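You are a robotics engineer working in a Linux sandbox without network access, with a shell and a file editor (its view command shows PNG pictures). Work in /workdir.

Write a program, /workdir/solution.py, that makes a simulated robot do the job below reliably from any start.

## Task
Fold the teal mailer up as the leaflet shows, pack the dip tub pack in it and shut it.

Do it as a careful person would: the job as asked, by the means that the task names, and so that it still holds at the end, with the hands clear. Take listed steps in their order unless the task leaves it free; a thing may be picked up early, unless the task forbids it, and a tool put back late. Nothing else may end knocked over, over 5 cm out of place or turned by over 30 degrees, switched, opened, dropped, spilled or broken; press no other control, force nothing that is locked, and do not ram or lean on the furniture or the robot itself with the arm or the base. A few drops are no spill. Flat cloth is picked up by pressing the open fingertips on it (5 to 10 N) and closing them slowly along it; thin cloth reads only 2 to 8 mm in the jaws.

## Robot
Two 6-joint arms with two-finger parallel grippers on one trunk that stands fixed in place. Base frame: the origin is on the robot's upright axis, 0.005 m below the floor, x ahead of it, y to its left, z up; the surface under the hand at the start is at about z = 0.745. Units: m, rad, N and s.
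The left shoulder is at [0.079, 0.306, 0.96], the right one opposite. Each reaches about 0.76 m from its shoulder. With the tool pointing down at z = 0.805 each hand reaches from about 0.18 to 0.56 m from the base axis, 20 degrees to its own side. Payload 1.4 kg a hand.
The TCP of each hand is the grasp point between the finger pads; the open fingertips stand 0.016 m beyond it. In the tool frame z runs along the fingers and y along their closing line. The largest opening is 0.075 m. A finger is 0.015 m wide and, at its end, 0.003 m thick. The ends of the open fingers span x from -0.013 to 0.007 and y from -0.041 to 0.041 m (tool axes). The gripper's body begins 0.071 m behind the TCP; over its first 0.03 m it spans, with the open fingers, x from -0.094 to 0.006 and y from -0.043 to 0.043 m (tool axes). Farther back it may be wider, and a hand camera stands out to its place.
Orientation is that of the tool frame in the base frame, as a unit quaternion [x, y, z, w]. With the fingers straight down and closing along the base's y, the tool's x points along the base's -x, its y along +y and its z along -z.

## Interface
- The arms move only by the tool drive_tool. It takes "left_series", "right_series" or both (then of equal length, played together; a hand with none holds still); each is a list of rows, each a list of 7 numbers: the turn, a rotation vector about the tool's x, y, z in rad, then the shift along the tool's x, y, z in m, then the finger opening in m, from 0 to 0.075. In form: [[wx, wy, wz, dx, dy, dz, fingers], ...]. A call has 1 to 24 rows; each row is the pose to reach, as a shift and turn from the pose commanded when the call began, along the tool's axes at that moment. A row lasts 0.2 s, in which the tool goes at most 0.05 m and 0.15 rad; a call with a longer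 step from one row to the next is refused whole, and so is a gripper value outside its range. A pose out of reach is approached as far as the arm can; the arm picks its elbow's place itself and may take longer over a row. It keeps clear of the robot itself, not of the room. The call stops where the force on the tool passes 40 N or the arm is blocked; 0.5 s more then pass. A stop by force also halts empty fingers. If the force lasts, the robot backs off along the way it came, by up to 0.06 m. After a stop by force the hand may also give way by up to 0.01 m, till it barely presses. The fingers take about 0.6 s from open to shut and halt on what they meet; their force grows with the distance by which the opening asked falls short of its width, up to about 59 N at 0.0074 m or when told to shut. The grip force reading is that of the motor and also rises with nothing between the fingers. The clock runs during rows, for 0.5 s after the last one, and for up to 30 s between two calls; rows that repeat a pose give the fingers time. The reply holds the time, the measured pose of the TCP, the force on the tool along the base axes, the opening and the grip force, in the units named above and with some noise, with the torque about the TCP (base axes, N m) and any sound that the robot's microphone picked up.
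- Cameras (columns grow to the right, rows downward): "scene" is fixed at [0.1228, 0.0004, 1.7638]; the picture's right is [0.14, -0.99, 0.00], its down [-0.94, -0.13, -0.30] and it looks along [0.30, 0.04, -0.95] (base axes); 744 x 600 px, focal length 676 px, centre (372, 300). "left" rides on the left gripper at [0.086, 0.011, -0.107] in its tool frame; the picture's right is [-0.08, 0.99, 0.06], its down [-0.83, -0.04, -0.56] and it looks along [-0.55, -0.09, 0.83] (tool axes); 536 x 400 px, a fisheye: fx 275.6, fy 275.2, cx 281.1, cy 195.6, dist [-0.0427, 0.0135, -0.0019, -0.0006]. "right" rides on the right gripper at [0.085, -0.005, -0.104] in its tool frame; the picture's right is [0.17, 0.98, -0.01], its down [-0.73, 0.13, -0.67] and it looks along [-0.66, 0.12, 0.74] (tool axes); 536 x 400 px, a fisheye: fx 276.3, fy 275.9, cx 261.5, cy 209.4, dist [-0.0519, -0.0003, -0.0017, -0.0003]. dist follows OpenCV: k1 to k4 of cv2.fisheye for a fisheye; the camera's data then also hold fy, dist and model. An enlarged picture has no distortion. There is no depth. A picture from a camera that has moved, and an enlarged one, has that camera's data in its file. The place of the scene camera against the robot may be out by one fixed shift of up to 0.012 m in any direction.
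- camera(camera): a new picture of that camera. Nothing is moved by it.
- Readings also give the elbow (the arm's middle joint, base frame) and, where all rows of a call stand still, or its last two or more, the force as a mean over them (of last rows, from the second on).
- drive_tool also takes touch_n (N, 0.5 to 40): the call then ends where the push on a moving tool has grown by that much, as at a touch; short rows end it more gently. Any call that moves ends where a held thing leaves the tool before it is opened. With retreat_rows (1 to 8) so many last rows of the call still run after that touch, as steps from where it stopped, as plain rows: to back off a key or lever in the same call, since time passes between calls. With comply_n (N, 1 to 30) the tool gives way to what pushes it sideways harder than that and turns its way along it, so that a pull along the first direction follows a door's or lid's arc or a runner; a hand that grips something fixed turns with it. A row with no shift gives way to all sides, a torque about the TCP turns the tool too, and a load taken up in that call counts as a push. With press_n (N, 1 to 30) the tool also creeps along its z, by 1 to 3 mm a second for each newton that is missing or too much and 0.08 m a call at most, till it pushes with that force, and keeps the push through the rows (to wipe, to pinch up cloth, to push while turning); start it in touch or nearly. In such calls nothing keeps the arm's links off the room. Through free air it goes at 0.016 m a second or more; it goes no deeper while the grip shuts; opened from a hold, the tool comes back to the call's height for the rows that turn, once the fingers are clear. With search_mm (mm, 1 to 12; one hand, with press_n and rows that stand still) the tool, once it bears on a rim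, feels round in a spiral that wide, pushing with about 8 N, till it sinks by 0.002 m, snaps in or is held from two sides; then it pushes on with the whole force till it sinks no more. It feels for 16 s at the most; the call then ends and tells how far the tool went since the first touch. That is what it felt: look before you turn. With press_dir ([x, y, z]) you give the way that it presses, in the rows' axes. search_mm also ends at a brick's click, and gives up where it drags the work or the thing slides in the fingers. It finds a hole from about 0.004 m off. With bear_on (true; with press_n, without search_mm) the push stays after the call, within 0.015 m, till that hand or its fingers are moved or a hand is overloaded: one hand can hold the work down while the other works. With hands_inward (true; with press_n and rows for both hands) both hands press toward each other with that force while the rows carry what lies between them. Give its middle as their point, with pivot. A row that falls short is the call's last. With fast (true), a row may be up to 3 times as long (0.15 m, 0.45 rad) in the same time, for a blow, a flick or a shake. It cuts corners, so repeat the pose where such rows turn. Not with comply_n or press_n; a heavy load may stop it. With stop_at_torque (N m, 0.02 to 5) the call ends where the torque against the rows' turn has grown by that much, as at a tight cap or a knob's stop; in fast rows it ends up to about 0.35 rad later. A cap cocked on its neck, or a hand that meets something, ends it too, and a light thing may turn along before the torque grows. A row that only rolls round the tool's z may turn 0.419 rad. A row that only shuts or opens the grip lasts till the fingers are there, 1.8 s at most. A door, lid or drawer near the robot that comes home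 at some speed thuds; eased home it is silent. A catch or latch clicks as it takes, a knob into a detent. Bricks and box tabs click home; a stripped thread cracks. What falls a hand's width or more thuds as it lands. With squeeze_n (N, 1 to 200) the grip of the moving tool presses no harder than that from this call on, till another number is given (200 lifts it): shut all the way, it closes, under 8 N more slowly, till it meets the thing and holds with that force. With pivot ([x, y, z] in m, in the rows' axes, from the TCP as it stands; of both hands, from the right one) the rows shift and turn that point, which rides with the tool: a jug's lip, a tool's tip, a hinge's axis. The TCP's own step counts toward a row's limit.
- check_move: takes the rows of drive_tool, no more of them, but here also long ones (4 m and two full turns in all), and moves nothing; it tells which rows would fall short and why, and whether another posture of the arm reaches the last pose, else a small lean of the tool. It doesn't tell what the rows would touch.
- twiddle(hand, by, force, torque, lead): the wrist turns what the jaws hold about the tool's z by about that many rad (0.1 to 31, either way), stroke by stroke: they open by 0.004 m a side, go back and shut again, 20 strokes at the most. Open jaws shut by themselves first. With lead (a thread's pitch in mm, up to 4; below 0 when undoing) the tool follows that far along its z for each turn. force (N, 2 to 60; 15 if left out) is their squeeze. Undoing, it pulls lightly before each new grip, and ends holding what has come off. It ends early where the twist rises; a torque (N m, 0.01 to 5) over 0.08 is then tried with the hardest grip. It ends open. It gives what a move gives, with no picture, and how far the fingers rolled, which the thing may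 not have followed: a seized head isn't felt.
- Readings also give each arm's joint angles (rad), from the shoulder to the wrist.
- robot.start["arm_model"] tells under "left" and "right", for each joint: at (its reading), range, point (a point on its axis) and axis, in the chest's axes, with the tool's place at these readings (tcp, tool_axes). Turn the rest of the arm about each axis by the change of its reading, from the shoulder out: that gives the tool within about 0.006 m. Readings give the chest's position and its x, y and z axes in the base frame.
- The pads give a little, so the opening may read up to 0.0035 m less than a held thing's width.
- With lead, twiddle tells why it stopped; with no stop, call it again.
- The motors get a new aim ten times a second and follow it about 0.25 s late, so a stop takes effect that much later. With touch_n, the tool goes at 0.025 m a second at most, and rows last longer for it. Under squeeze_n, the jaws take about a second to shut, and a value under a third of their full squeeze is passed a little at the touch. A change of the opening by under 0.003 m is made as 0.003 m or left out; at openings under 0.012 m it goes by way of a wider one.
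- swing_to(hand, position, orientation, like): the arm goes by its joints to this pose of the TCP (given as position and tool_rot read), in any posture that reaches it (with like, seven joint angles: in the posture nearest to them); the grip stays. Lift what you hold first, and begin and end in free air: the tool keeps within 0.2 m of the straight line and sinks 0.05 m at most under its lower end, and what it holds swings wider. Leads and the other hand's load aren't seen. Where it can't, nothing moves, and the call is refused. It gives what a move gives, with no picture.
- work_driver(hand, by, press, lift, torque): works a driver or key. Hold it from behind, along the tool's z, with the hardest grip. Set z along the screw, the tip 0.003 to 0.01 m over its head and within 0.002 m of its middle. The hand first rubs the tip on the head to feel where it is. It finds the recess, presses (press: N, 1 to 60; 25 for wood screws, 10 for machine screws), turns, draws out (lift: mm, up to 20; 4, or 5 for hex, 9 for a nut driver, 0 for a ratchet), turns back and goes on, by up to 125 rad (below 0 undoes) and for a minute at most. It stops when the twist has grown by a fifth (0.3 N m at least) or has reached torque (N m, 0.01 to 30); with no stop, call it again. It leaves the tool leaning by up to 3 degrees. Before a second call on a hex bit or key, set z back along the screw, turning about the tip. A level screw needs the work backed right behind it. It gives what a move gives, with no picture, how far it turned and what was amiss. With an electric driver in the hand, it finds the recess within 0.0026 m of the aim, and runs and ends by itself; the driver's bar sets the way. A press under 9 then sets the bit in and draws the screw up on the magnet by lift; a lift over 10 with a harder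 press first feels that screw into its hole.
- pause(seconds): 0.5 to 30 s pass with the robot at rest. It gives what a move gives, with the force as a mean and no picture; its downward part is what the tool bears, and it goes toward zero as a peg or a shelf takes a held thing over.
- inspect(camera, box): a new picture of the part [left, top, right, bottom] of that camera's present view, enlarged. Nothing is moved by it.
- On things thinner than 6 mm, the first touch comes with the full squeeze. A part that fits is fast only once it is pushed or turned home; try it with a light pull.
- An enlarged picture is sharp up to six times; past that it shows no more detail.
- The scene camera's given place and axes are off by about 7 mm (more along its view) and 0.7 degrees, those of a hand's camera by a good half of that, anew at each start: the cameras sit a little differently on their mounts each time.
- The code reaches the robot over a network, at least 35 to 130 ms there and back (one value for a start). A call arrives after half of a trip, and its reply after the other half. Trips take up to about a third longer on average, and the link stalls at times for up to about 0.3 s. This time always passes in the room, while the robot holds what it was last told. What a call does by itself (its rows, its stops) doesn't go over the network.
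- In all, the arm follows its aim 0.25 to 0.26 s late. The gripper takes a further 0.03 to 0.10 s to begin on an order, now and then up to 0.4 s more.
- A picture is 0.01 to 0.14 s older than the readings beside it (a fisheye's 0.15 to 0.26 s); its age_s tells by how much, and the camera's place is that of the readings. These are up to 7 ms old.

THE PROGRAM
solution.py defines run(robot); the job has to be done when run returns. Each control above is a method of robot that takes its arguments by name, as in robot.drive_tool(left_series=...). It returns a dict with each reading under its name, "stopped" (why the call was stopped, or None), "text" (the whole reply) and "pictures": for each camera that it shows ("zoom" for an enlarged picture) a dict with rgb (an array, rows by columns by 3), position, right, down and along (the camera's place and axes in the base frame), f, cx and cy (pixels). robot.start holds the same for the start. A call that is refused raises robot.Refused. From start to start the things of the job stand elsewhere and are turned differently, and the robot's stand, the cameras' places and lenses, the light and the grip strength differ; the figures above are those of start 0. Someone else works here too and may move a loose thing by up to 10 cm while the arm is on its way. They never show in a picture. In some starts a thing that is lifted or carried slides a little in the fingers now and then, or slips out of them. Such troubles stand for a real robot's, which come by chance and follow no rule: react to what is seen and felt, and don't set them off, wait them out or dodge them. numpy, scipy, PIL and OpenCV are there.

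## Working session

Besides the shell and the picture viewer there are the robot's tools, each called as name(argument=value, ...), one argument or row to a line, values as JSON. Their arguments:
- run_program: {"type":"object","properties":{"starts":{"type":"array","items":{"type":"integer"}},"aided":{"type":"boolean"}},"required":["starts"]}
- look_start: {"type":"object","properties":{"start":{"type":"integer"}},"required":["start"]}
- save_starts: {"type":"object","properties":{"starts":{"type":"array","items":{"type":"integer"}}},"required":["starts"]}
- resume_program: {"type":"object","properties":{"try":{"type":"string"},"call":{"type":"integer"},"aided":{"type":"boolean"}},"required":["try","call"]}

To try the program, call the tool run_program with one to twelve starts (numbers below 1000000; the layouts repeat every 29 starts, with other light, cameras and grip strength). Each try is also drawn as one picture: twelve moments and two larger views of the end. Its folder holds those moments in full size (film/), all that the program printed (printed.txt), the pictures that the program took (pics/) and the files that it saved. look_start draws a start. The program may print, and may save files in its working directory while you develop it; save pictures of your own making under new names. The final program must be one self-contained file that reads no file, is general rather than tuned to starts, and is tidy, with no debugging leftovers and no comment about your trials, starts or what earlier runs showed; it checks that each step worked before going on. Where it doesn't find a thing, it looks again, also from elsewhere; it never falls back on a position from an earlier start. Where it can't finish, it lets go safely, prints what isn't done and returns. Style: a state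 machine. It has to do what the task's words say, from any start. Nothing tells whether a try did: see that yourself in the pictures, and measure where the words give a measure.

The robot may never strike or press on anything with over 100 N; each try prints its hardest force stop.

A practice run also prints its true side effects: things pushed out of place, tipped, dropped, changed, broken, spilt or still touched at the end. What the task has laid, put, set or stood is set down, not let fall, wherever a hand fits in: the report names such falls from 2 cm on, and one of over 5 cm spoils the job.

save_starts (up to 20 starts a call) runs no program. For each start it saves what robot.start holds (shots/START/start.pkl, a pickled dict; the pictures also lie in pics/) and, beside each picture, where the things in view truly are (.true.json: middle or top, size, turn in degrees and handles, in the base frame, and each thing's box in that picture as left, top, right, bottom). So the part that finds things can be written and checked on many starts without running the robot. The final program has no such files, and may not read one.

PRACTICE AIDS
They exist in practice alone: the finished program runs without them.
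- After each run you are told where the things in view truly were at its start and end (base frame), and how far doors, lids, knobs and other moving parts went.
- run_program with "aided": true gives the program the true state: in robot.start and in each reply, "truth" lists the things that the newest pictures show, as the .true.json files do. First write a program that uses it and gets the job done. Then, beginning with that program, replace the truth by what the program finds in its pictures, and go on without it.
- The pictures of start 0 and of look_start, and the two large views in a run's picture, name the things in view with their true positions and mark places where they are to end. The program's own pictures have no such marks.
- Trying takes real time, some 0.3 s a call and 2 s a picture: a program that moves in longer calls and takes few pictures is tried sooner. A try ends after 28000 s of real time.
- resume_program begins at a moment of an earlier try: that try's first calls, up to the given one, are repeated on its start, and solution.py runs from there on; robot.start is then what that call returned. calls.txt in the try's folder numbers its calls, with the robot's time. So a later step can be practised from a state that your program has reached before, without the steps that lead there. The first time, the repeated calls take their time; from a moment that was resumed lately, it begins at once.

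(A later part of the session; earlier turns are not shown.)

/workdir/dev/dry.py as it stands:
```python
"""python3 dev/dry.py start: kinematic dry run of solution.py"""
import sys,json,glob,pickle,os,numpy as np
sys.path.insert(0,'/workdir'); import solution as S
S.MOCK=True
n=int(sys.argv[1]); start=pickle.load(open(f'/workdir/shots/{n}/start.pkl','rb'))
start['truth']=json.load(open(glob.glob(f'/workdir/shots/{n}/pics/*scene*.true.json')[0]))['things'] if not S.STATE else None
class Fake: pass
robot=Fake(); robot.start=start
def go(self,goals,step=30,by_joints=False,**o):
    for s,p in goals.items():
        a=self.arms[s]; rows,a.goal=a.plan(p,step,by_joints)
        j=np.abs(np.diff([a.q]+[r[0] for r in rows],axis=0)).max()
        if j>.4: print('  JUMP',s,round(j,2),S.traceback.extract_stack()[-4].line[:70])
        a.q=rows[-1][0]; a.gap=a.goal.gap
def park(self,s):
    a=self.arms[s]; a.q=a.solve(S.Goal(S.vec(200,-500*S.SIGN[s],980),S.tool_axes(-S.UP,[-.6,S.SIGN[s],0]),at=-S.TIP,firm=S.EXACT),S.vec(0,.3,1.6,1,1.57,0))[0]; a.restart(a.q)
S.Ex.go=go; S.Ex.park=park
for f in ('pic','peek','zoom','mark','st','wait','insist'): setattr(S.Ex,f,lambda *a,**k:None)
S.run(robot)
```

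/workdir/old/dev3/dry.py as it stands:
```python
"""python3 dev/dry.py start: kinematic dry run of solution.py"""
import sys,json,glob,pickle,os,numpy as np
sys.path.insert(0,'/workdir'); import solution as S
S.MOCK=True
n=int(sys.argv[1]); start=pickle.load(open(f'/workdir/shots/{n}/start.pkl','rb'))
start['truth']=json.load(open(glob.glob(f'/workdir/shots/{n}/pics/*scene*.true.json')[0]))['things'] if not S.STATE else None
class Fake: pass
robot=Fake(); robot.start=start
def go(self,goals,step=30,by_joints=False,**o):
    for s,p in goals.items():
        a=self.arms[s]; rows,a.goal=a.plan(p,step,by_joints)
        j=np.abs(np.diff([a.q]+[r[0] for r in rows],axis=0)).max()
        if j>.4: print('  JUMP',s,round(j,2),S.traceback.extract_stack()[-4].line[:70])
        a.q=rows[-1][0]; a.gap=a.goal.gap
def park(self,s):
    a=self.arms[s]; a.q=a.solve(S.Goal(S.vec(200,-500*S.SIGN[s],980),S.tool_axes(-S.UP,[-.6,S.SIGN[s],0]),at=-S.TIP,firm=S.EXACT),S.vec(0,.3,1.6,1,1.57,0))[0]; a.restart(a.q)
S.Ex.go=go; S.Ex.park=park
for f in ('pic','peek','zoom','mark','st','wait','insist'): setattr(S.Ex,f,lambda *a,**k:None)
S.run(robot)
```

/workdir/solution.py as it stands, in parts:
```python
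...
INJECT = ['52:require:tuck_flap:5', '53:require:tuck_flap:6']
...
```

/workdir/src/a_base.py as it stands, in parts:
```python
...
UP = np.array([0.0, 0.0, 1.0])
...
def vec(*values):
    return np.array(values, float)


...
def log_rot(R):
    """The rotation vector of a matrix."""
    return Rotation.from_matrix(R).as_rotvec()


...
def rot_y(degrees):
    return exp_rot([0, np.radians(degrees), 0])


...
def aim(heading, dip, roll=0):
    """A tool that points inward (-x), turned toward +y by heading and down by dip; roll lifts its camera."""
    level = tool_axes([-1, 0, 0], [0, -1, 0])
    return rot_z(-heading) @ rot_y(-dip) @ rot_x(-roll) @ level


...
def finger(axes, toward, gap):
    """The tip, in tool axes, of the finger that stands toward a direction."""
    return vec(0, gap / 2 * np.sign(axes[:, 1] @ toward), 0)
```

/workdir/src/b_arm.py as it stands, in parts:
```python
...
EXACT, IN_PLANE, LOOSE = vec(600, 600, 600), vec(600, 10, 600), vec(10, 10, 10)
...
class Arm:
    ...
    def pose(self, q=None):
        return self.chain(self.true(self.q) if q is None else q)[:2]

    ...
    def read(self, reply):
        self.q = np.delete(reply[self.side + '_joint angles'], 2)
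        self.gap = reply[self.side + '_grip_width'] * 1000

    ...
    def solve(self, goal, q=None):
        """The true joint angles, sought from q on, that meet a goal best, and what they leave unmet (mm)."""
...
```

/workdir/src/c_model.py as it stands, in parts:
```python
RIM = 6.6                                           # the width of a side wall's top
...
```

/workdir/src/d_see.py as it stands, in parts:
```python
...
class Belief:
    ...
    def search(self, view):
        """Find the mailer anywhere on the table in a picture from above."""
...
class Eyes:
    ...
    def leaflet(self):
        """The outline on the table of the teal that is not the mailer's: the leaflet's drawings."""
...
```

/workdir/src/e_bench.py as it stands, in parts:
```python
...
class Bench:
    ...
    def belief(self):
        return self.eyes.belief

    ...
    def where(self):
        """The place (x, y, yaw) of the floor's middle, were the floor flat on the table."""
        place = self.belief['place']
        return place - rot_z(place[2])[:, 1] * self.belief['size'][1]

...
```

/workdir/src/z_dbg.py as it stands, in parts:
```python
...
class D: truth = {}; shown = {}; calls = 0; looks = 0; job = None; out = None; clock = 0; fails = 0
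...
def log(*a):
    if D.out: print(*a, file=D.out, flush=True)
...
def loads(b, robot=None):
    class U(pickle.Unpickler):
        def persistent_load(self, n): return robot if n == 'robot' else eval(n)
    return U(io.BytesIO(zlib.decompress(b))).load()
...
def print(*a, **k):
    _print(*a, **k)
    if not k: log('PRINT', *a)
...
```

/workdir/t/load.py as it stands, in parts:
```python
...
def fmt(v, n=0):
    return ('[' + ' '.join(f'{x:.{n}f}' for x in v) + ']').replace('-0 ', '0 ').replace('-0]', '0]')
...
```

```bash
cd /workdir && ls runs/094_start35/film runs/094_start35/pics | head -80; grep -n "pinch_strip\|ease_strip" runs/094_start35/log.txt | head -16; cat src/z_dbg.py
```

```text
runs/094_start35/film:
00_0s.png
01_22s.png
02_53s.png
03_76s.png
04_100s.png
05_128s.png
06_168s.png
07_212s.png
08_256s.png
09_309s.png
10_373s.png
11_423s.png

runs/094_start35/pics:
000_left.json
000_left.png
000_right.json
000_right.png
000_scene.json
000_scene.png
006_scene.json
006_scene.png
007_zoom.json
007_zoom.png
013_left.json
013_left.png
014_right.json
014_right.png
019_left.json
019_left.png
020_right.json
020_right.png
026_left.json
026_left.png
027_right.json
027_right.png
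033_left.json
033_left.png
034_right.json
034_right.png
041_left.json
041_left.png
042_right.json
042_right.png
047_scene.json
047_scene.png
048_zoom.json
048_zoom.png
055_right.json
055_right.png
061_right.json
061_right.png
081_scene.json
081_scene.png
082_zoom.json
082_zoom.png
089_zoom.json
089_zoom.png
090_left.json
090_left.png
091_right.json
091_right.png
105_scene.json
105_scene.png
106_zoom.json
106_zoom.png
113_zoom.json
113_zoom.png
114_left.json
114_left.png
115_right.json
115_right.png
127_scene.json
127_scene.png
128_zoom.json
128_zoom.png
135_zoom.json
135_zoom.png
136_left.json
56:  ease_strip:1164 l[60 -2 68] e[0 -2 -2] F[1 0 2] r[220 1 70] e[0 1 0] F[0 0 -1] 
57:  ease_strip:1166 l[31 0 14] e[1 0 0] F[-1 0 -1] r[219 1 18] e[2 1 -2] F[0 -1 -1] 
58:  LOOK13 ease_strip:1167 ok 389/431 [322 62 -97] d[5 -1 -2] dyaw0  1s
59:  ease_strip:1169 l[31 1 4] e[1 1 2] F[-2 0 -4] 
60:  ease_strip:1171 l[33 1 3] e[2 1 0] F[-1 0 -12] 
61:  ease_strip:1173 r[214 -1 4] e[2 -1 -1] F[0 0 1] 
62:  ease_strip:1174 r[210 1 1] e[8 1 3] F[-4 -1 -8] 
63:  ease_strip:1176 r[206 2 1] e[-4 1 0] F[-3 0 -1] 
64:  ease_strip:1182 r[202 1 27] e[0 -1 0] F[-3 0 0] Ro=8 Rt=6 Ri=5 
65:  ease_strip:1184 r[218 3 5] e[2 1 0] F[0 0 0] Ro=1 Rt=1 Ri=1 
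66:  pinch_strip:1194 r[210 -3 10] e[-1 -5 3] F[-2 0 -3] g16.5 
67:  pinch_strip:1195 r[200 -9 5] e[8 -11 3] F[-11 -1 -8] g16.5 m[263 74 744 -98 0] 
68:  pinch_strip:1196 r[197 -5 7] e[18 -7 -6] F[-18 -1 -8] g17.1 m[263 77 744 -98 0] 
69:  pinch_strip:1197 r[175 5 16] e[-2 3 1] F[0 0 -1] m[264 79 744 -98 0] 
97:  ease_strip:1164 l[60 0 70] e[0 0 0] F[0 0 -1] r[221 2 70] e[1 2 0] F[0 -1 -1] 
98:  ease_strip:1166 l[30 0 14] e[0 0 0] F[0 0 1] r[218 -1 19] e[1 -1 -1] F[0 0 0] 


import io, pickle, sys, time, traceback, zlib
LONG = dict(zip(PANELS[1:], ['front wall', 'back wall', 'lid', 'tuck flap'] + [f'{s} {p}' for s in SIDES for p in ('front ear', 'back ear', 'outer wall', 'wall top', 'inner wall', 'lid wing')]))
SHORT = dict(zip(PANELS[1:], ['F', 'B', 'lid', 'flap'] + [s + p for s in 'LR' for p in ('fe', 'be', 'o', 't', 'i', 'w')]))
class D: truth = {}; shown = {}; calls = 0; looks = 0; job = None; out = None; clock = 0; fails = 0
class Halt(BaseException): pass
def fmt(v, n=0): return ('[' + ' '.join(f'{x:.{n}f}' for x in v) + ']').replace('-0 ', '0 ').replace('-0]', '0]')
def log(*a):
    if D.out: print(*a, file=D.out, flush=True)
class Counted:
    def __init__(self, robot):
        self.r, self.start, self.Refused = robot, robot.start, robot.Refused; self.hear(robot.start)
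    def hear(self, r):
        D.truth.update({t['name'].replace('teal mailer ', ''): t for t in r.get('truth') or []}); D.clock = r.get('clock', D.clock)
        if r.get('heard'): log('   HEARD', r['heard'])
        if r.get('stopped'): log('   STOP', r['stopped'][:70])
    def __getattr__(self, name):
        def call(**k):
            D.calls += 1; r = getattr(self.r, name)(**k); self.hear(r)
            if name == 'check_move' and 'short' in r['text']: log('   CHECK', r['text'][:6] + r['text'][r['text'].find('('):][:80])
            return r
        return call
class Pk(pickle.Pickler):
    def persistent_id(self, o):
        if isinstance(o, Counted): return 'robot'
        if isinstance(o, State): return 'State.' + o.name
        if isinstance(o, type) and o.__module__ == __name__: return o.__name__
def dumps(o):
    f = io.BytesIO(); Pk(f).dump(o); return zlib.compress(f.getvalue(), 1)
def loads(b, robot=None):
    class U(pickle.Unpickler):
        def persistent_load(self, n): return robot if n == 'robot' else eval(n)
    return U(io.BytesIO(zlib.decompress(b))).load()
def wrap(cls):
    def deco(f):
        old = getattr(cls, f.__name__); setattr(cls, f.__name__, lambda self, *a, **k: f(self, partial(old, self), *a, **k))
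    return deco
@wrap(View)
def __init__(self, old, name, picture, arms, white):
    old(name, picture, arms, white); self.white = white
View.__getstate__ = lambda s: dict(s.__dict__, teal=None, red=None, rgb=cv2.imencode(*D.codec(s.rgb))[1])
def _set(s, d):
    s.__dict__.update(d); s.rgb = cv2.imdecode(s.rgb, 1); s.teal, s.red = colours(s.rgb / s.white)
View.__setstate__ = _set
def _push(self):
    band = self.slack(self.q); lag = (self.command - self.q - DROOP) / band - self.way
    return np.linalg.lstsq(self.levers(self.q) / (STIFFNESS * band)[:, None], lag, rcond=None)[0]
Arm.push = _push
def caller():
    return next(f'{f.name}:{f.lineno}' for f in traceback.extract_stack()[-2::-1] if f.name not in ('go', 'move', 'new', '<lambda>', 'update', 'take_in', 'look', 'find', 'plan', '<dictcomp>'))
def truths():
    m = D.truth.get('teal mailer'); out = ''
    if not m: return ''
    now = np.r_[np.array(m['centre']) * 1000, m['yaw'], m['tilt']]
    if np.abs(now - D.shown.get('m', 0)).max() > 1.5: D.shown['m'] = now; out += 'm' + fmt(now) + ' '
    for h, n in LONG.items():
        if n in D.truth and abs(D.truth[n]['now'] - D.shown.get(n, 0)) > 1.9: D.shown[n] = D.truth[n]['now']; out += f"{SHORT[h]}={D.shown[n]:.0f} "
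    return out
@wrap(Hands)
def go(self, old, goals, *a, **k):
    try: old(goals, *a, **k)
    finally:
        out = ''
        for s in goals:
            arm = self.arms[s]; F = D.job.place(*D.job.where(), s); tip, R = arm.pose()
            out += f"{s[0]}{fmt(F.local(tip + R @ arm.goal.at))} e{fmt(-arm.lag() @ F.axes)} F{fmt(arm.push() @ F.axes)} " + (f'g{arm.gap:.1f} ' if arm.gap > .3 else '')
            D.moves.append((caller(), s, arm.q, arm.command, arm.way, arm.goal.force))
        log(' ', caller(), out + truths())
@wrap(Belief)
def update(self, old, views):
    D.looks += 1; t = time.time()
    if D.out: D.codec = lambda im: ('.png', im); open(f'look_{D.looks}.bin', 'wb').write(dumps((self, views, D.truth, caller())))
    ok = old(views); c = self.agreement(views, self.values).sum(1); m = D.truth.get('teal mailer'); out = ''
    if m: out = 'd' + fmt(Mailer(self.values).origins[0] - np.array(m['centre']) * 1000) + f" dyaw{self['place'][2] - m['yaw']:.0f} "
    if np.abs(self['lift']).max() > 1: out += 'lift' + fmt(self['lift']) + ' '
    for h, n in LONG.items():
        true = D.truth.get(n, {}).get('now')
        if true is None: out += f'{SHORT[h]}:{self[h]:.0f} ' * bool(abs(self[h]) > 4 and self.slop[h] > 1)
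        elif abs(true - self[h]) > 3.5 or h in BOTH_WALLS and true > 5: out += f'{SHORT[h]}:{self[h]:.0f}/{true:.0f} '
    log(f'  LOOK{D.looks}', caller(), 'ok' if ok else 'BAD', f'{c[1]:.0f}/{c[0]:.0f}', fmt(self['place']), out, f'{time.time() - t:.0f}s')
    return ok
@wrap(Eyes)
def pack(self, old, view):
    p = old(view); t = D.truth.get('dip tub pack')
    log('  PACK', view.name, p is not None and fmt(p), t and fmt([*np.array(t['centre']) * 1000, t['yaw'], t['tilt']])); return p
@wrap(Job)
def carry_out(self, old, state):
    name = '_'.join((state[0].name.lower(), *state[1:])); D.codec = lambda im: ('.png', im * 0)
    open(f'mark_{D.calls}.bin', 'wb').write(dumps((self, D.truth, D.calls, D.looks)))
    log(f'STATE {name} call {D.calls} t={D.clock:.0f} real={time.time() - D.t0:.0f}')
    if any(name.startswith(s) for s in HALT): raise Halt(name)
    lost = self.lost; old(state)
    if self.lost:
        D.fails += 1; log('FAILED', name)
        if D.fails > FAILS: raise Halt('failed ' + name)
LAYOUTS = {0: [0.331, 0.26, 0.43, 0.019], 1: [0.304, 0.076, 0.604, -0.197], 2: [0.432, 0.155, 0.464, -0.153], 3: [0.477, 0.074, 0.674, -0.263], 4: [0.312, 0.12, 0.367, -0.157], 5: [0.4, 0.217, 0.483, -0.127], 6: [0.303, 0.027, 0.323, -0.253], 7: [0.432, 0.291, 0.461, -0.124], 8: [0.461, 0.311, 0.664, -0.042], 9: [0.472, 0.154, 0.412, -0.168], 10: [0.326, 0.118, 0.486, -0.241], 11: [0.269, 0.107, 0.363, -0.185], 12: [0.465, 0.18, 0.579, -0.075], 13: [0.278, 0.224, 0.384, -0.18], 14: [0.411, 0.212, 0.48, -0.09], 15: [0.414, 0.236, 0.466, -0.148], 16: [0.349, 0.105, 0.306, -0.215], 17: [0.347, 0.068, 0.461, -0.249], 18: [0.307, 0.122, 0.388, -0.218], 19: [0.268, 0.188, 0.369, -0.08], 20: [0.47, 0.197, 0.666, -0.025], 21: [0.449, 0.167, 0.448, -0.139], 22: [0.342, 0.318, 0.33,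 0.029], 23: [0.355, 0.074, 0.336, -0.248], 24: [0.44, 0.063, 0.388, -0.281], 25: [0.336, 0.212, 0.371, -0.057], 26: [0.378, 0.218, 0.52, -0.086], 27: [0.402, 0.172, 0.427, -0.145], 28: [0.45, 0.156, 0.528, -0.228]}
def injected(method):
    names = [f.name for f in traceback.extract_stack()]
    for rule in D.rules:
        if rule[0] == method and rule[1] in names:
            rule[2] -= 1
            if rule[2] == 0: log('INJECT', rule); return True
def inject(cls, method, after):
    old = getattr(cls, method)
    def new(self, *a, **k):
        if not injected(method): return old(self, *a, **k)
        if method == 'find': return False
        if after: old(self, *a, **k)
        raise Trouble('injected')
    setattr(cls, method, new)
for spec in ((Bench, 'require', 0), (Eyes, 'look', 0), (Eyes, 'find', 0), (SideSteps, 'curl_strip', 1)): inject(*spec)
_print = print
def print(*a, **k):
    _print(*a, **k)
    if not k: log('PRINT', *a)
def run(robot):
    D.out, D.moves, D.t0 = open('log.txt', 'w'), [], time.time(); robot = Counted(robot)
    here = [D.truth[n]['centre'][i] for n in ('teal mailer', 'dip tub pack') for i in (0, 1)] if INJECT and D.truth and not STATE else 0
    layout = min(LAYOUTS, key=lambda n: np.abs(np.array(LAYOUTS[n]) - here).sum())
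    D.rules = [[m, f, int(k)] for n, m, f, k in (r.split(':') for r in INJECT) if D.truth and int(n) % 29 == layout]
    if STATE:
        D.job, truth, D.calls, D.looks = min((loads(s, robot) for s in STATE), key=lambda m: sum(np.abs(a.q - np.delete(robot.start[s + '_joint angles'], 2)).sum() for s, a in m[0].hands.arms.items()))
        D.truth = {**truth, **D.truth}; exec(FIX, globals(), {'J': D.job})
    else: D.job = Job(robot)
    try: D.job.run()
    except Halt as e: print('HALT', e)
    except Exception: print(traceback.format_exc()[-500:])
    pickle.dump(D.moves, open('moves.pkl', 'wb')); D.out.close()
```

View /workdir/runs/094_start35/film.png

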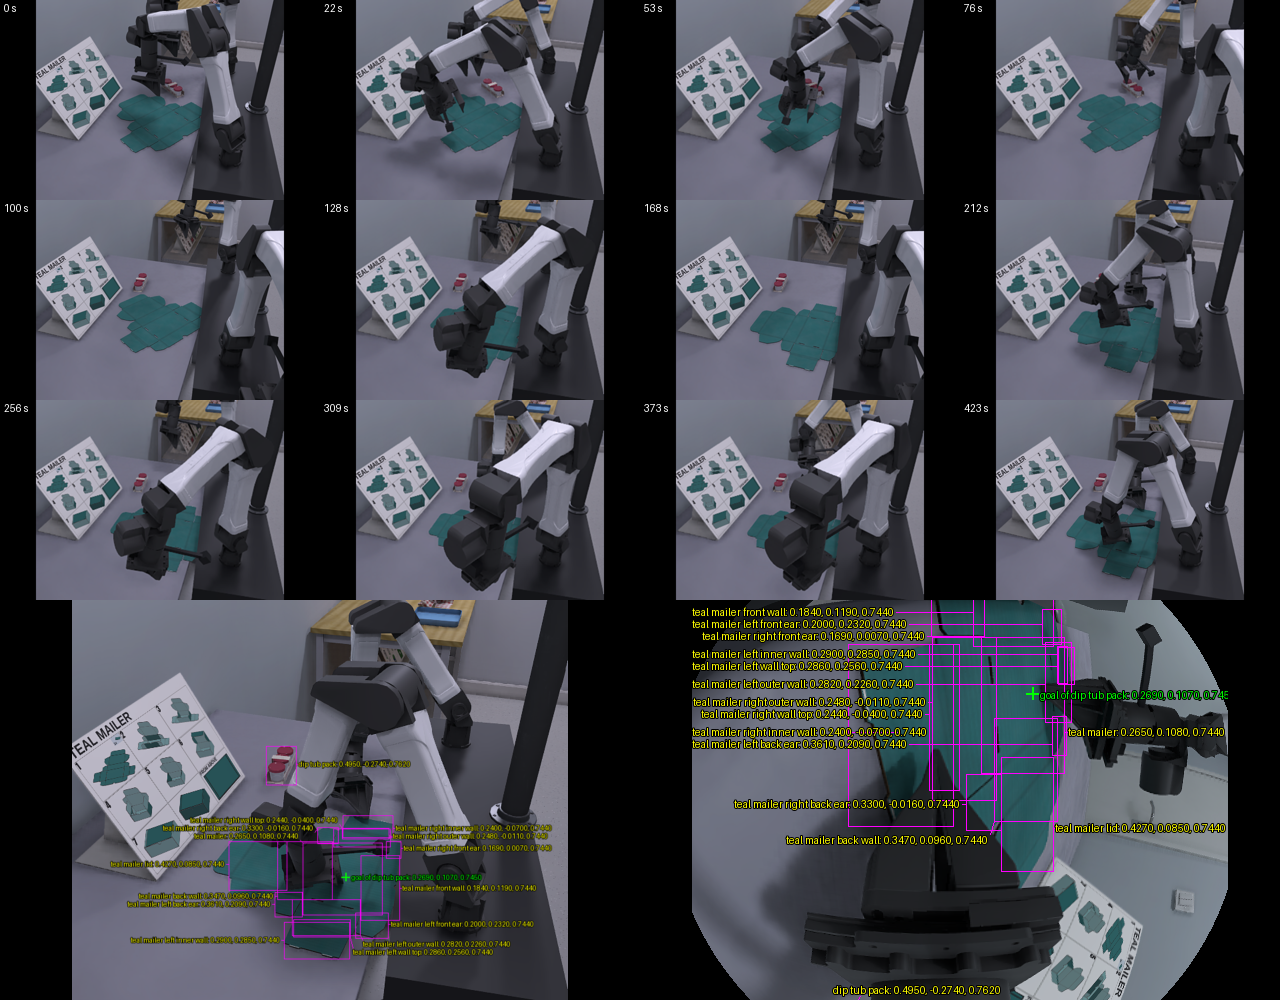

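```bash
cd /workdir && cat t/mv.py; python3 t/mv.py 094 35 pinch_strip r | head -12; python3 t/mv.py 094 37 pinch_strip r | head -5
cat > t/scoop.py <<'E'
import glob,re,sys
for f in sorted(glob.glob('runs/*/log.txt')):
    if int(f[5:8])<int(sys.argv[1]): continue
    L=open(f).read().split('\n')
    for i,l in enumerate(L):
        if l.startswith('  pinch_strip') and L[i-1].startswith('  ease_strip'):
            look=[x for x in L[i-10:i] if 'LOOK' in x][-1]
            g=lambda s: re.search(r'r\[.*?\] e\[.*?\] F\[.*?\]',s)[0]
            z=re.search(r'r\[\S+ \S+ (\S+)\]',L[i-3])[1]
            ok='no strip' not in '\n'.join(L[i:i+8])
            print(f[6:8]+'/'+f[14:-8].ljust(2),'ok ' if ok else 'BAD',re.search(r'\[.*?\] d\[.*?\]',look)[0].ljust(27),'z',z.ljust(2),g(l).ljust(38),g(L[i+1]))
E
python3 t/scoop.py 91
```

```text
import pickle, sys, numpy as np
np.set_printoptions(precision=2, suppress=True, linewidth=170)
for c, s, q, cmd, way, f in pickle.load(open(f'runs/{sys.argv[1]}_start{sys.argv[2]}/moves.pkl', 'rb')):
    if any(c.startswith(k) for k in sys.argv[3].split(',')) and (len(sys.argv) < 5 or s[0] == sys.argv[4]):
        print(c, s[0], q, ((cmd - q) * 1000).round().astype(int), way.astype(int))
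pinch_strip:1194 r [0.11 0.59 2.45 0.18 0.74 0.44] [  8   6  -7 -21   4 -33] [ 1  1 -1  1 -1 -1]
pinch_strip:1195 r [0.16 0.64 2.4  0.21 0.74 0.45] [  29   17    7 -101  -13   21] [ 1  1  1 -1 -1  1]
pinch_strip:1196 r [0.14 0.65 2.43 0.13 0.69 0.51] [  33   20   15 -132  -93   -1] [-1  1  1 -1 -1  1]
pinch_strip:1197 r [0.17 0.67 2.4  0.08 0.63 0.48] [  5  16  -4 -14  -7 -20] [ 1  1 -1 -1 -1 -1]
pinch_strip:1194 r [0.13 0.6  2.42 0.21 0.72 0.38] [  4  20 -15 -17   1 -32] [ 1  1 -1  1 -1 -1]
pinch_strip:1195 r [0.15 0.66 2.37 0.21 0.71 0.38] [ 40  26  11 -73 -21  24] [ 1  1  1 -1 -1  1]
pinch_strip:1196 r [0.15 0.67 2.39 0.15 0.67 0.43] [  33   23   19 -106  -94   22] [-1  1  1 -1 -1  1]
pinch_strip:1197 r [0.18 0.69 2.36 0.11 0.61 0.4 ] [  3  17  -5  -2 -15 -13] [ 1  1 -1 -1 -1 -1]
pinch_strip:1194 r [0.17 0.61 2.42 0.14 0.73 0.45] [  4  13  -6  -9   0 -16] [ 1  1 -1  1 -1 -1]
pinch_strip:1195 r [0.21 0.65 2.38 0.15 0.72 0.46] [ 41  26  12 -78 -15  32] [ 1  1  1 -1 -1  1]
pinch_strip:1196 r [0.19 0.69 2.4  0.07 0.65 0.52] [  33   23   11 -106  -89    4] [-1  1  1 -1 -1  1]
pinch_strip:1197 r [0.23 0.69 2.37 0.05 0.62 0.48] [  4  14  -3 -11 -14 -13] [ 1  1 -1 -1 -1 -1]
pinch_strip:1194 r [ 0.04  0.75  2.13 -0.19  0.68  0.42] [  4  17 -11  -8 -11   8] [ 1  1 -1 -1  1  1]
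pinch_strip:1195 r [ 0.08  0.76  2.15 -0.28  0.68  0.5 ] [18 27  9 -8 11  5] [ 1  1  1 -1  1  1]
pinch_strip:1196 r [ 0.06  0.83  2.19 -0.49  0.58  0.63] [ 21  17  -1 -31 -53  29] [-1  1  1 -1 -1  1]
pinch_strip:1197 r [ 0.06  0.83  2.16 -0.47  0.55  0.61] [ 30  20 -12  17   0  -5] [ 1  1 -1  1 -1 -1]
91/13 ok  [355 96 -93] d[-2 0 2]      z 0  r[223 -2 5] e[0 0 -1] F[0 0 0]         r[207 -1 1] e[3 0 0] F[-5 0 -3]
91/14 ok  [461 95 -90] d[-3 1 1]      z 0  r[235 2 2] e[2 2 -4] F[1 0 2]          r[216 0 1] e[1 0 0] F[-2 0 -1]
91/15 ok  [469 76 -92] d[5 1 0]       z 0  r[223 7 2] e[2 5 -4] F[1 -1 2]         r[204 4 1] e[2 2 0] F[-2 0 -1]
91/16 ok  [405 75 -93] d[-4 2 1]      z 0  r[225 4 3] e[2 2 -3] F[0 0 1]          r[205 3 3] e[1 2 1] F[-2 -1 -2]
91/18 BAD [367 77 -91] d[1 -2 0]      z 0  r[220 2 3] e[1 3 -3] F[1 0 2]          r[205 2 3] e[5 2 2] F[-10 1 -6]
91/18 ok  [371 93 -92] d[1 -2 0]      z 0  r[221 7 3] e[2 6 -3] F[0 -1 1]         r[201 0 2] e[1 -1 1] F[-3 0 -1]
91/19 ok  [352 96 -91] d[2 2 0]       z 1  r[227 0 5] e[0 0 -2] F[2 0 2]          r[208 0 3] e[0 0 1] F[-2 0 -2]
91/2  ok  [480 78 -94] d[1 0 1]       z -1 r[223 4 2] e[2 2 -4] F[0 0 1]          r[204 4 2] e[2 2 1] F[-3 0 -2]
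91/20 ok  [481 97 -90] d[-14 0 0]     z 1  r[221 3 4] e[1 1 -3] F[1 0 2]          r[202 4 2] e[1 1 0] F[-2 0 -2]
91/21 ok  [481 85 -91] d[-5 0 -1]     z 0  r[231 1 1] e[2 0 -5] F[0 0 2]          r[214 2 1] e[4 2 0] F[-3 0 -2]
91/3  ok  [491 67 -90] d[2 -5 -1]     z 0  r[241 0 4] e[1 1 -2] F[0 0 0]          r[222 2 3] e[1 3 2] F[-2 0 -1]
91/9  ok  [480 84 -92] d[-7 -1 0]     z -1 r[237 8 3] e[2 4 -2] F[0 -1 1]         r[218 8 2] e[3 4 2] F[-3 0 -2]
92/0  ok  [388 75 -93] d[-2 1 -1]     z -1 r[231 -1 1] e[2 0 -5] F[2 -1 3]        r[211 -1 0] e[1 0 0] F[-2 -1 -2]
92/17 ok  [392 68 -97] d[-5 -2 2]     z 0  r[235 2 3] e[3 2 -4] F[-1 0 1]         r[215 3 2] e[2 2 1] F[-4 0 -3]
92/23 ok  [404 72 -90] d[0 -2 0]      z 0  r[221 3 3] e[3 3 -4] F[-2 1 0]         r[201 3 2] e[2 2 1] F[-4 0 -2]
92/25 ok  [383 93 -88] d[1 9 0]       z 1  r[217 7 3] e[2 3 -4] F[0 0 1]          r[196 4 2] e[1 0 0] F[-3 0 -2]
92/26 ok  [440 77 -92] d[3 4 -2]      z -1 r[227 3 2] e[3 3 -3] F[0 0 1]          r[207 2 1] e[2 2 1] F[-3 0 -2]
92/27 ok  [460 81 -94] d[5 -3 0]      z 0  r[221 6 3] e[2 4 -3] F[0 0 1]          r[203 5 2] e[3 3 1] F[-3 0 -2]
92/28 ok  [482 86 -89] d[9 2 -1]      z 0  r[219 2 3] e[3 1 -3] F[-1 0 1]         r[201 5 3] e[4 4 2] F[-4 0 -3]
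92/3  ok  [492 67 -89] d[2 -4 -1]     z 0  r[240 0 3] e[0 0 -2] F[1 0 1]          r[222 1 3] e[1 1 2] F[-1 0 -1]
92/30 ok  [353 71 -93] d[-2 -2 -1]    z 1  r[214 2 4] e[0 1 -3] F[1 0 1]          r[197 0 3] e[2 -1 1] F[-4 0 -3]
92/33 ok  [364 76 -92] d[0 2 1]       z 0  r[222 4 2] e[1 3 -4] F[1 0 2]          r[203 1 2] e[1 0 1] F[-3 0 -2]
92/37 ok  [473 75 -94] d[0 2 -1]      z 0  r[218 3 4] e[2 4 -3] F[0 0 2]          r[199 1 3] e[3 3 2] F[-4 0 -2]
92/39 ok  [386 70 -94] d[6 0 0]       z 1  r[227 -2 2] e[2 -3 -4] F[-2 0 0]       r[205 3 2] e[0 3 1] F[-2 -1 -2]
93/40 ok  [343 67 -93] d[2 -1 4]      z 0  r[240 4 4] e[0 1 -2] F[0 0 0]          r[224 4 3] e[4 1 3] F[-7 0 -4]
93/41 ok  [483 85 -92] d[2 3 -1]      z 1  r[214 5 3] e[1 3 -4] F[1 -1 2]         r[196 1 1] e[2 -1 -1] F[-2 0 -1]
93/42 ok  [358 91 -94] d[-8 -3 1]     z 0  r[222 -1 4] e[0 0 -2] F[1 0 1]         r[203 -1 1] e[0 -1 0] F[-1 0 -1]
93/43 ok  [459 93 -89] d[-5 2 1]      z -1 r[235 -2 1] e[3 -1 -4] F[0 0 1]        r[215 0 2] e[2 2 2] F[-2 0 -1]
93/44 ok  [471 94 -93] d[5 3 0]       z 1  r[223 5 3] e[2 3 -4] F[1 0 2]          r[204 2 2] e[2 0 0] F[-3 0 -2]
93/45 ok  [414 77 -92] d[5 3 2]       z 0  r[226 3 2] e[3 3 -4] F[0 0 1]          r[205 0 1] e[1 -1 1] F[-3 0 -2]
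93/46 ok  [394 69 -94] d[-6 -4 1]     z 0  r[236 6 3] e[2 3 -3] F[-1 0 0]         r[216 4 2] e[1 1 1] F[-4 0 -3]
93/46 ok  [403 66 -92] d[-5 -4 0]     z 0  r[235 1 2] e[2 1 -4] F[0 0 2]          r[214 1 2] e[0 1 1] F[-2 0 -2]
93/47 ok  [365 78 -91] d[1 0 -2]      z 1  r[221 4 3] e[2 1 -3] F[0 -1 0]         r[202 6 3] e[1 2 1] F[-4 0 -3]
93/48 ok  [350 95 -91] d[-2 2 0]      z 0  r[225 3 4] e[0 2 -2] F[1 0 1]          r[207 1 2] e[1 0 1] F[-3 0 -3]
93/49 ok  [479 92 -90] d[-10 -2 0]    z 1  r[224 2 3] e[2 1 -4] F[0 0 2]          r[206 3 2] e[3 2 0] F[-3 0 -2]
93/50 BAD [483 86 -91] d[-2 2 0]      z 0  r[230 0 3] e[2 1 -3] F[0 0 2]          r[218 5 2] e[9 5 1] F[-6 0 -3]
93/50 ok  [482 79 -92] d[-2 2 0]      z 0  r[230 2 2] e[2 2 -4] F[0 0 2]          r[213 2 1] e[3 2 0] F[-3 0 -2]
93/50 ok  [482 73 -92] d[0 2 -1]      z 1  r[233 4 3] e[2 2 -5] F[0 0 2]          r[215 5 3] e[4 2 0] F[-4 0 -2]
93/51 ok  [371 77 -91] d[2 -1 -1]     z 1  r[219 4 4] e[2 2 -3] F[0 0 1]          r[199 2 3] e[1 0 1] F[-4 0 -2]
94/0  ok  [387 76 -93] d[-2 1 0]      z -1 r[230 1 1] e[1 1 -4] F[2 -1 3]         r[211 2 0] e[1 1 0] F[-3 0 -2]
94/21 ok  [482 85 -91] d[-5 0 0]      z 0  r[231 4 2] e[2 1 -3] F[0 0 2]          r[214 6 2] e[4 3 1] F[-4 0 -2]
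94/31 ok  [478 76 -94] d[-7 3 1]      z 0  r[222 0 3] e[2 2 -3] F[0 0 2]          r[203 1 2] e[2 3 1] F[-3 0 -2]
94/35 BAD [322 62 -97] d[5 -1 -2]     z 1  r[210 -3 10] e[-1 -5 3] F[-2 0 -3]     r[200 -9 5] e[8 -11 3] F[-11 -1 -8]
94/35 BAD [318 68 -95] d[5 -1 -2]     z 2  r[210 -6 12] e[-2 -6 4] F[0 1 -2]      r[201 0 5] e[8 0 2] F[-13 -3 -9]
94/35 BAD [321 80 -96] d[5 -2 -2]     z 1  r[210 -1 9] e[-1 -2 2] F[-1 1 -1]      r[201 1 4] e[9 0 3] F[-14 -3 -9]
94/35 BAD [324 92 -97] d[6 -1 -2]     z 2  r[210 -4 11] e[-2 -5 3] F[1 1 -1]      r[202 -2 5] e[9 -3 2] F[-12 -2 -8]
94/37 ok  [472 75 -93] d[-1 3 -1]     z 1  r[217 4 3] e[2 3 -3] F[1 -1 2]         r[198 3 2] e[2 2 1] F[-3 0 -2]
94/50 ok  [481 84 -91] d[-2 2 0]      z -1 r[231 3 3] e[1 3 -3] F[0 0 2]          r[213 2 1] e[2 2 1] F[-3 0 -2]
94/52 ok  [408 72 -90] d[4 -2 -1]     z 1  r[220 2 3] e[3 2 -4] F[0 0 2]          r[199 -1 2] e[0 -1 0] F[-2 0 -1]
94/53 ok  [480 70 -92] d[-5 -2 1]     z 0  r[230 2 3] e[2 2 -3] F[1 0 2]          r[212 2 3] e[2 2 2] F[-3 0 -1]
94/54 ok  [378 94 -89] d[-5 4 -1]     z 0  r[216 2 2] e[2 1 -4] F[0 -1 1]         r[195 -2 2] e[0 -2 1] F[-2 1 -1]
94/55 ok  [435 96 -91] d[0 3 -1]      z 1  r[227 2 4] e[2 1 -3] F[0 0 1]          r[210 3 2] e[4 2 1] F[-4 0 -3]
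```

```bash
cd /workdir; ls runs/094_start35/mark*; cat t/dryall.sh; sed -n 1,60p t/dry.py; cat mk.py
```

```text
runs/094_start35/mark_0.bin
runs/094_start35/mark_108.bin
runs/094_start35/mark_141.bin
runs/094_start35/mark_155.bin
runs/094_start35/mark_174.bin
runs/094_start35/mark_207.bin
runs/094_start35/mark_221.bin
runs/094_start35/mark_254.bin
runs/094_start35/mark_268.bin
runs/094_start35/mark_40.bin
runs/094_start35/mark_6.bin
runs/094_start35/mark_69.bin
runs/094_start35/mark_89.bin
cd /workdir; export OMP_NUM_THREADS=1; python3 t/dry.py ${1:-23} $(seq 0 14) > /tmp/o1 2>&1 &
python3 t/dry.py ${1:-23} $(seq 15 28) > /tmp/o2 2>&1; wait; cat /tmp/o1 /tmp/o2 | python3 -c "
import sys,re,collections
D=collections.defaultdict(list)
for l in sys.stdin:
    if l[0].isdigit():
        h=l.split()[0]
        if ')' in l: print(l,end='')
    elif (m:=re.match(r' +(\S+:\d+ .* [lrb]) (-?\d+)',l)): D[m[1]].append(h+':'+m[2])
    else: print(l[:100],end='')
for k in sorted(D): print(k,*D[k][:7],'..%d'%len(D[k]) if len(D[k])>7 else '')"
"""kinematic dry run: dry.py start..."""
exec(open('/workdir/t/load.py').read())
import traceback
class Fake: Refused=KeyError
def caller(): return next(f'{f.name}:{f.lineno}' for f in traceback.extract_stack()[-2::-1] if f.name not in ('go','move','<lambda>','plan','<dictcomp>','say','turn_for','stand_by','free','let_go'))
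def say(kind,side,value,text=''):
    k=(caller(),kind,side[0])
    if value>SAID.get(k,(-1e9,))[0]: SAID[k]=(value,text)
def go(self,goals,step=30,by_joints=False,**o):
    paths={}
    for s,p in goals.items():
        a=self.arms[s]; qs=[a.q]
        for g in p:
            try: rows,a.goal=a.plan([g],step,by_joints)
            except Trouble as e:
                g2=Goal(*[old if new is None else new for old,new in zip(a.goal,g._replace(firm=LOOSE) if g.axes is not None and g.firm is None else g)]); q,u=a.solve(g2,None if by_joints else a.q)
                say('UNMET',s,u,fmt(q,1)); a.goal=g2._replace(axes=a.pose(q)[1]); rows=[(q-a.offset,g2.gap,g2.force)]
            a.row=rows[-1]; a.q=rows[-1][0]; qs+=[r[0] for r in rows]
            if g.axes is not None:
                d=np.degrees(log_rot(g.axes.T@a.goal.axes))
                if np.linalg.norm(d)>DEV and not by_joints: say('dev',s,np.linalg.norm(d),fmt(d))
        j=np.abs(np.diff(qs,axis=0)).max()
        if j>.45: say('jump',s,j*100)
        if os.environ.get('SHOW') and any(f.name==os.environ['SHOW'] for f in traceback.extract_stack()): print(caller(),s[0],fmt(qs[-1],2))
        a.gap=a.goal.gap+2*(a.goal.gap==0 and (J.holds[s] not in (None,'ears','floor') or caller().startswith('pinch:'))); paths[s]=qs
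    for i in range(0,max(map(len,paths.values()))+1,2):
        v=View.__new__(View); v.name='scene'; v.arms=self.arms; v.postures={s:(paths[s][min(i,len(paths[s])-1)] if s in paths else a.q,a.gap) for s,a in self.arms.items()}
        L,R=np.split(View.balls(v,J.belief.values),2); d=(np.linalg.norm(L[:,None,:3]-R[:,:3],axis=2)-L[:,3:]-R[:,3]).min()
        if d<5: say('ARMS','both',-d)
        for s,B in (('left',L),('right',R)):
            d=min([-cv2.pointPolygonTest(lf,tuple(b[:2]),True)-b[3]+max(0,b[2]-780)*.3 for b in B])
            if d<15 and s in paths: say('LEAFLET',s,-d)
        if 'right' in paths and not any(f.name in ('take_pack','put_pack_in','park_pack') for f in traceback.extract_stack()) and not(J.surveyed and J.pack is not None and J.locked=={'left','right'} and J.is_packed()):
            tip,Rr=self.arms['right'].pose(self.arms['right'].true(v.postures['right'][0])); g=self.arms['right'].gap/2
            P=np.array([vec(0,k*(g+3),0)*(1-t)+t*vec(x,k*(g+18),-60) for t in np.linspace(0,1,7) for k in (1,-1) for x in (6,-44,-94)]+list(HULL)+[(88,k*20,-124) for k in (1,-1)]+[(108,0,-124)])
            P=np.abs(J.place(*W.pack).local(tip+P@Rr.T))-(68,24,38); d=np.where(P.max(1)>0,np.linalg.norm(np.maximum(P,0),axis=1),P.max(1)).min()
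            if d<15: say('PACK','right',-d)
        if HIT:
            M=Mailer(J.belief.values); P=[(k,c.mean(0)+t*(p-c.mean(0))) for k,c in enumerate(M.corners) for p in M.points[EDGE_PANEL==k][::3] for t in (.2,.6)]
            pts=np.vstack([M.points,[p for _,p in P]]); pan=np.r_[EDGE_PANEL,[k for k,_ in P]]
            for s,B in (('left',L),('right',R)):
                if s not in paths: continue
                for name,b in (('fin',B[[3,4,8,9]]-(0,0,0,6)),('body',B[10:])):
                    D=(np.linalg.norm(b[:,None,:3]-pts,axis=2)-b[:,3:]).min(0)
                    if D.min()<HIT: say(name+' '+PANELS[pan[D.argmin()]],s,-D.min())
Hands.clicks=property(lambda s:2,lambda s,v:None); Hands.go=go; Hands.wait=lambda s,t:None
def park(self,s):
    a=self.arms[s]; a.q=a.solve(Goal(vec(200,-500*SIGN[s],980),tool_axes(-UP,[-.6,SIGN[s],0]),at=-TIP,firm=EXACT),vec(0,.3,1.6,1,1.57,0))[0]; a.restart(a.q,a.gap)
Hands.park=park; Bench.require=lambda *a:None
for f in ('find','calibrate'): setattr(Eyes,f,lambda *a:True)
def look0(e,shift=0,hinges=(),choices=()):
    if choices: e.belief.fold(hinges,choices[0],4)
Eyes.look=look0
Eyes.pack=lambda s,v: W.pack.copy()
old=PackSteps.set_pack_down
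def spd(self,goal):
    old(self,goal); y=goal.axes[:,1]; W.pack=vec(*goal.point[:2],np.degrees(np.arctan2(y[1],y[0]))+90)
PackSteps.set_pack_down=spd
DEV=float(sys.argv[1]); import os; HIT=float(os.environ.get('HIT',0)); NOISE=int(os.environ.get('NOISE',0))
for n in map(int,sys.argv[2:]):
"""mk.py final | mk.py [halt=a,b] [fails=n] [state=RUN:START:CALL,... fix="J.box_x~385"]"""
import glob,sys,ast,time
o=dict(a.split('=') for a in sys.argv[1:] if '=' in a); final='final' in sys.argv
s='\n\n\n'.join(open(f).read().strip('\n') for f in sorted(glob.glob('/workdir/src/*.py')) if not(final and 'z_dbg' in f))+'\n'
if not final: s+=f"INJECT = {[h for h in o.get('inject','').split(',') if h]}\nHALT = {[h for h in o.get('halt','').split(',') if h]}\nFAILS = {o.get('fails',0)}\nSTATE = {[open('runs/%s_start%s/mark_%s.bin' % tuple(f.split(':')),'rb').read() for f in o['state'].split(',')] if 'state' in o else None}\nFIX = {o.get('fix','').replace('~','=')!r}\n"
ast.parse(s); open('/workdir/solution.py','w').write(s); print(time.strftime('%H:%M'),s.count('\n'),'lines')
```

```bash
cd /workdir && cat t/load.py; cat > t/sc2.py <<'E'
exec(open('/workdir/t/load.py').read())
import glob
np.set_printoptions(precision=1,suppress=True,linewidth=170)
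J,truth,_,_=loads(open('runs/094_start35/mark_108.bin','rb').read())
a,w,H=J.belief['size']; print('size',a,w,H,'blank_x',J.blank_x,'where',J.where(),'base',J.belief['right base'][:3]); print(J.leaflet[:,0])
arm=J.hands.arms['right']; print(arm.low,arm.high,arm.offset*1000)
end=a+2*H+RIM-1.2
for place in (J.where(),(265,70,-92),(265,70,-88),(265,70,-84),(280,70,-92),(290,70,-92),(265,40,-90),(265,100,-90)):
  box=J.place(*place); out=''
  for caution in (0,8,16):
    arm.caution=caution; q=None
    for u,z,dip in ((5,7,33),(-14,2,33)):
        axes=rot_y(-dip)@aim(10,0); g=box([end+u,0,z],axes,16,(0,0,0),finger(axes,-UP,16),LOOSE)
        q,un=arm.solve(g,q); t,R=arm.pose(q)
        out+=f" {fmt((t+R@g.at-g.point)@box.axes)}{fmt(np.degrees(log_rot(g.axes.T@R)))}"
    out+=' |'
  print(fmt(place),out)
E
python3 t/sc2.py; grep -n "CHECK" runs/094_start35/log.txt | head; sed -n '/^ *12[0-9] /p' runs/094_start35/calls.txt | cut -c1-100
```

```text
import glob,pickle,json,time,sys
for f in sorted(glob.glob('/workdir/src/[a-y]_*.py')): exec(compile(open(f).read(),f,'exec'))
np.set_printoptions(precision=1, suppress=True, linewidth=200)
def fmt(v, n=0):
    return ('[' + ' '.join(f'{x:.{n}f}' for x in v) + ']').replace('-0 ', '0 ').replace('-0]', '0]')
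def overlay(view,values,scale=1):
    im=cv2.resize(view.rgb,None,fx=scale,fy=scale); im=np.uint8(255*(im/255)**.7)
    n,p,a=view.edges(values,Mailer(values)); c=view.camera(values); m=view.misses(c,p,a,2)
    for uv,x in zip(view.pixels(c.local(p)),m):
        cv2.circle(im,tuple(np.int32(((uv+.5)*scale-.5)*8).tolist()),10,(255,255,0) if np.isfinite(x) else (255,0,255),-1,cv2.LINE_AA,3)
    return im
def sheet(ims,cols,path='/workdir/view/a.jpg',h=400,w=536):
    T=[]
    for im in ims:
        s=min(h/im.shape[0],w/im.shape[1]); r=cv2.resize(im,(int(im.shape[1]*s),int(im.shape[0]*s)),interpolation=cv2.INTER_AREA); t=np.zeros((h,w,3),np.uint8); t[:r.shape[0],:r.shape[1]]=r; T.append(t)
    while len(T)%cols: T.append(T[0]*0)
    cv2.imwrite(path,np.vstack([np.hstack(T[i:i+cols]) for i in range(0,len(T),cols)])[...,::-1])
120 184.2 s drive_tool
121 184.2 s check_move
122 185.2 s drive_tool
123 185.3 s check_move
124 187.3 s drive_tool
125 187.4 s check_move
126 188.3 s drive_tool
127 188.4 s check_move
128 191.4 s drive_tool
129 196.0 s pauseTraceback (most recent call last):
  File "/workdir/t/sc2.py", line 4, in <module>
    J,truth,_,_=loads(open('runs/094_start35/mark_108.bin','rb').read())
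                ^^^^^
NameError: name 'loads' is not defined. Did you mean: 'locals'?
```

```bash
cd /workdir && head -8 t/lk.py; sed -i "1a exec(compile(open('/workdir/src/z_dbg.py').read(),'z','exec')); INJECT=[]; D.rules=[]" t/sc2.py; python3 t/sc2.py
```

```text
exec(open('/workdir/t/load.py').read())
HALT=[];FAILS=0;STATE=None
import io,zlib
def loads(b, robot=None):
    class U(pickle.Unpickler):
        def persistent_load(self, n): return robot if n == 'robot' else globals()[n]
    return U(io.BytesIO(zlib.decompress(b))).load()
def _set(s, d):
size 92.65270544085503 55.694381546110655 53.405042261937965 blank_x 255.53810206705012 where [266.9  69.2 -97. ] base [-8.7 -0.3  0.9]
[[2000.     0. ]
 [ 386.5  241.9]
 [ 598.8 -197.3]
 [ 640.5 -256.4]
 [ 653.5 -272.4]
 [ 845.9 -497.8]]
[-2.6 -0.2  0.  -1.5  0.  -2.1] [3.  2.1 3.1 1.5 3.1 2.1] [  4.2  -1.5   5.2 -68.4  23.4 -21.3]
[267 69 -97]  [0 0 0][15 18 11] [0 0 0][15 19 12] | [0 0 0][16 20 13] [0 0 0][18 21 12] | [0 0 0][17 23 14] [0 0 0][21 23 11] |
[265 70 -92]  [0 0 0][8 17 7] [0 0 0][7 18 6] | [0 0 0][9 19 8] [0 0 0][8 21 7] | [0 0 0][10 21 9] [0 0 0][11 23 7] |
[265 70 -88]  [0 0 0][2 12 2] [0 0 0][0 13 1] | [0 0 0][3 15 3] [0 0 0][1 16 2] | [0 0 0][4 18 4] [0 0 0][3 19 3] |
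[265 70 -84]  [0 0 0][0 4 0] [0 0 0][0 5 0] | [0 0 0][0 7 0] [0 0 0][0 8 0] | [0 0 0][0 10 1] [0 0 0][-1 11 0] |
[280 70 -92]  [0 0 0][4 14 4] [0 0 0][2 15 3] | [0 0 0][6 16 5] [0 0 0][4 17 4] | [0 0 0][7 19 6] [0 0 0][5 20 5] |
[290 70 -92]  [0 0 0][2 11 2] [0 0 0][0 11 1] | [0 0 0][3 14 3] [0 0 0][1 14 2] | [0 0 0][5 16 5] [0 0 0][3 17 3] |
[265 40 -90]  [0 0 0][5 15 5] [0 0 0][4 16 4] | [0 0 0][6 17 6] [0 0 0][5 19 5] | [0 0 0][8 20 7] [0 0 0][6 21 6] |
[265 100 -90]  [0 0 0][5 15 5] [0 0 0][3 17 3] | [0 0 0][6 18 6] [0 0 0][5 19 5] | [0 0 0][7 20 6] [0 0 0][6 22 5] |
```

```bash
cd /workdir && cat > t/sc3.py <<'E'
exec(open('/workdir/t/load.py').read())
exec(compile(open('/workdir/src/z_dbg.py').read(),'z','exec')); INJECT=[]; D.rules=[]
J,truth,_,_=loads(open('runs/094_start35/mark_108.bin','rb').read())
a,w,H=J.belief['size']; arm=J.hands.arms['right']; end=a+2*H+RIM-1.2; arm.caution=0
for place in ((267,69,-97),(255,70,-92),(255,70,-86),(284,67,-93),(308,77,-91),(350,70,-92),(425,85,-91),(440,100,-87)):
  box=J.place(*place); out=''
  for firm in (LOOSE,vec(60,10,60),IN_PLANE):
    q=None
    for u,z,dip in ((-14,2,33),(-28,12,24)):
        axes=rot_y(-dip)@aim(10,0); g=box([end+u,0,z],axes,16,(0,0,0),finger(axes,-UP,16),firm)
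        q,un=arm.solve(g,q); t,R=arm.pose(q)
        out+=f" {un:.0f}{fmt(np.degrees(log_rot(g.axes.T@R)))}".ljust(14)
    out+=' |'
  print(fmt(place).ljust(14),out,fmt(q,1))
E
python3 t/sc3.py; grep -n "def aim" -A14 src/a_base.py; grep -n "def finger" -A6 src/*.py
```

```text
[267 69 -97]    0[15 20 11]   0[16 19 12]   | 1[2 31 -2]    0[1 31 0]     | 3[0 30 0]     1[0 31 0]     | [0.2 0.9 2.2 0.4 0.4 -0.1]
[255 70 -92]    0[10 20 8]    0[11 20 9]    | 0[0 25 0]     0[0 26 0]     | 0[0 25 0]     0[0 26 0]     | [0.2 0.9 2.2 0.4 0.4 -0.1]
[255 70 -86]    0[0 13 1]     0[0 13 1]     | 0[0 13 0]     0[0 13 0]     | 0[0 13 0]     0[0 13 0]     | [0.1 0.8 2.3 0.1 0.4 0.0]
[284 67 -93]    0[3 15 3]     0[1 16 2]     | 0[0 16 0]     0[0 16 0]     | 0[0 16 0]     0[0 16 0]     | [0.1 0.8 2.3 -0.1 0.4 0.2]
[308 77 -91]    0[0 1 0]      0[0 0 0]      | 0[0 1 0]      0[0 0 0]      | 0[0 1 0]      0[0 0 0]      | [0.1 0.8 2.5 -0.8 0.5 0.6]
[350 70 -92]    0[0 0 0]      0[0 0 0]      | 0[0 0 0]      0[0 0 0]      | 0[0 0 0]      0[0 0 0]      | [0.1 0.8 2.4 -0.7 0.5 0.6]
[425 85 -91]    0[0 0 0]      0[0 0 0]      | 0[0 0 0]      0[0 0 0]      | 0[0 0 0]      0[0 0 0]      | [0.1 0.9 2.0 -0.4 0.5 0.6]
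[440 100 -87]   0[0 0 0]      0[0 0 0]      | 0[0 0 0]      0[0 0 0]      | 0[0 0 0]      0[0 0 0]      | [0.1 1.0 1.8 -0.2 0.5 0.5]
81:def aim(heading, dip, roll=0):
82-    """A tool that points inward (-x), turned toward +y by heading and down by dip; roll lifts its camera."""
83-    level = tool_axes([-1, 0, 0], [0, -1, 0])
84-    return rot_z(-heading) @ rot_y(-dip) @ rot_x(-roll) @ level
85-
86-
87-def down(lean):
88-    """A tool that points down and closes along y. It leans outward (+x), where its camera is."""
89-    return tool_axes(rot_y(lean) @ -UP, [1, 0, 0])
90-
91-
92-def finger(axes, toward, gap):
93-    """The tip, in tool axes, of the finger that stands toward a direction."""
94-    return vec(0, gap / 2 * np.sign(axes[:, 1] @ toward), 0)
src/a_base.py:92:def finger(axes, toward, gap):
src/a_base.py-93-    """The tip, in tool axes, of the finger that stands toward a direction."""
src/a_base.py-94-    return vec(0, gap / 2 * np.sign(axes[:, 1] @ toward), 0)
--
src/d_see.py:134:    def fingertip(self, image, tip):
src/d_see.py-135-        """The pixel at which the dark finger ends that should end at tip (tool axes)."""
src/d_see.py-136-        pixel, root = self.pixels(self.mount.local(vec(tip, tip + (-4, 2 * np.sign(tip[1]), -12))))
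src/d_see.py-137-        along = unit(pixel - root)
src/d_see.py-138-        s, t = np.mgrid[-45:30:0.25, -40:40:0.25]
src/d_see.py-139-        grid = pixel + s[..., None] * along + t[..., None] * (-along[1], along[0])
src/d_see.py-140-        patch = self.sample(image, grid)
```

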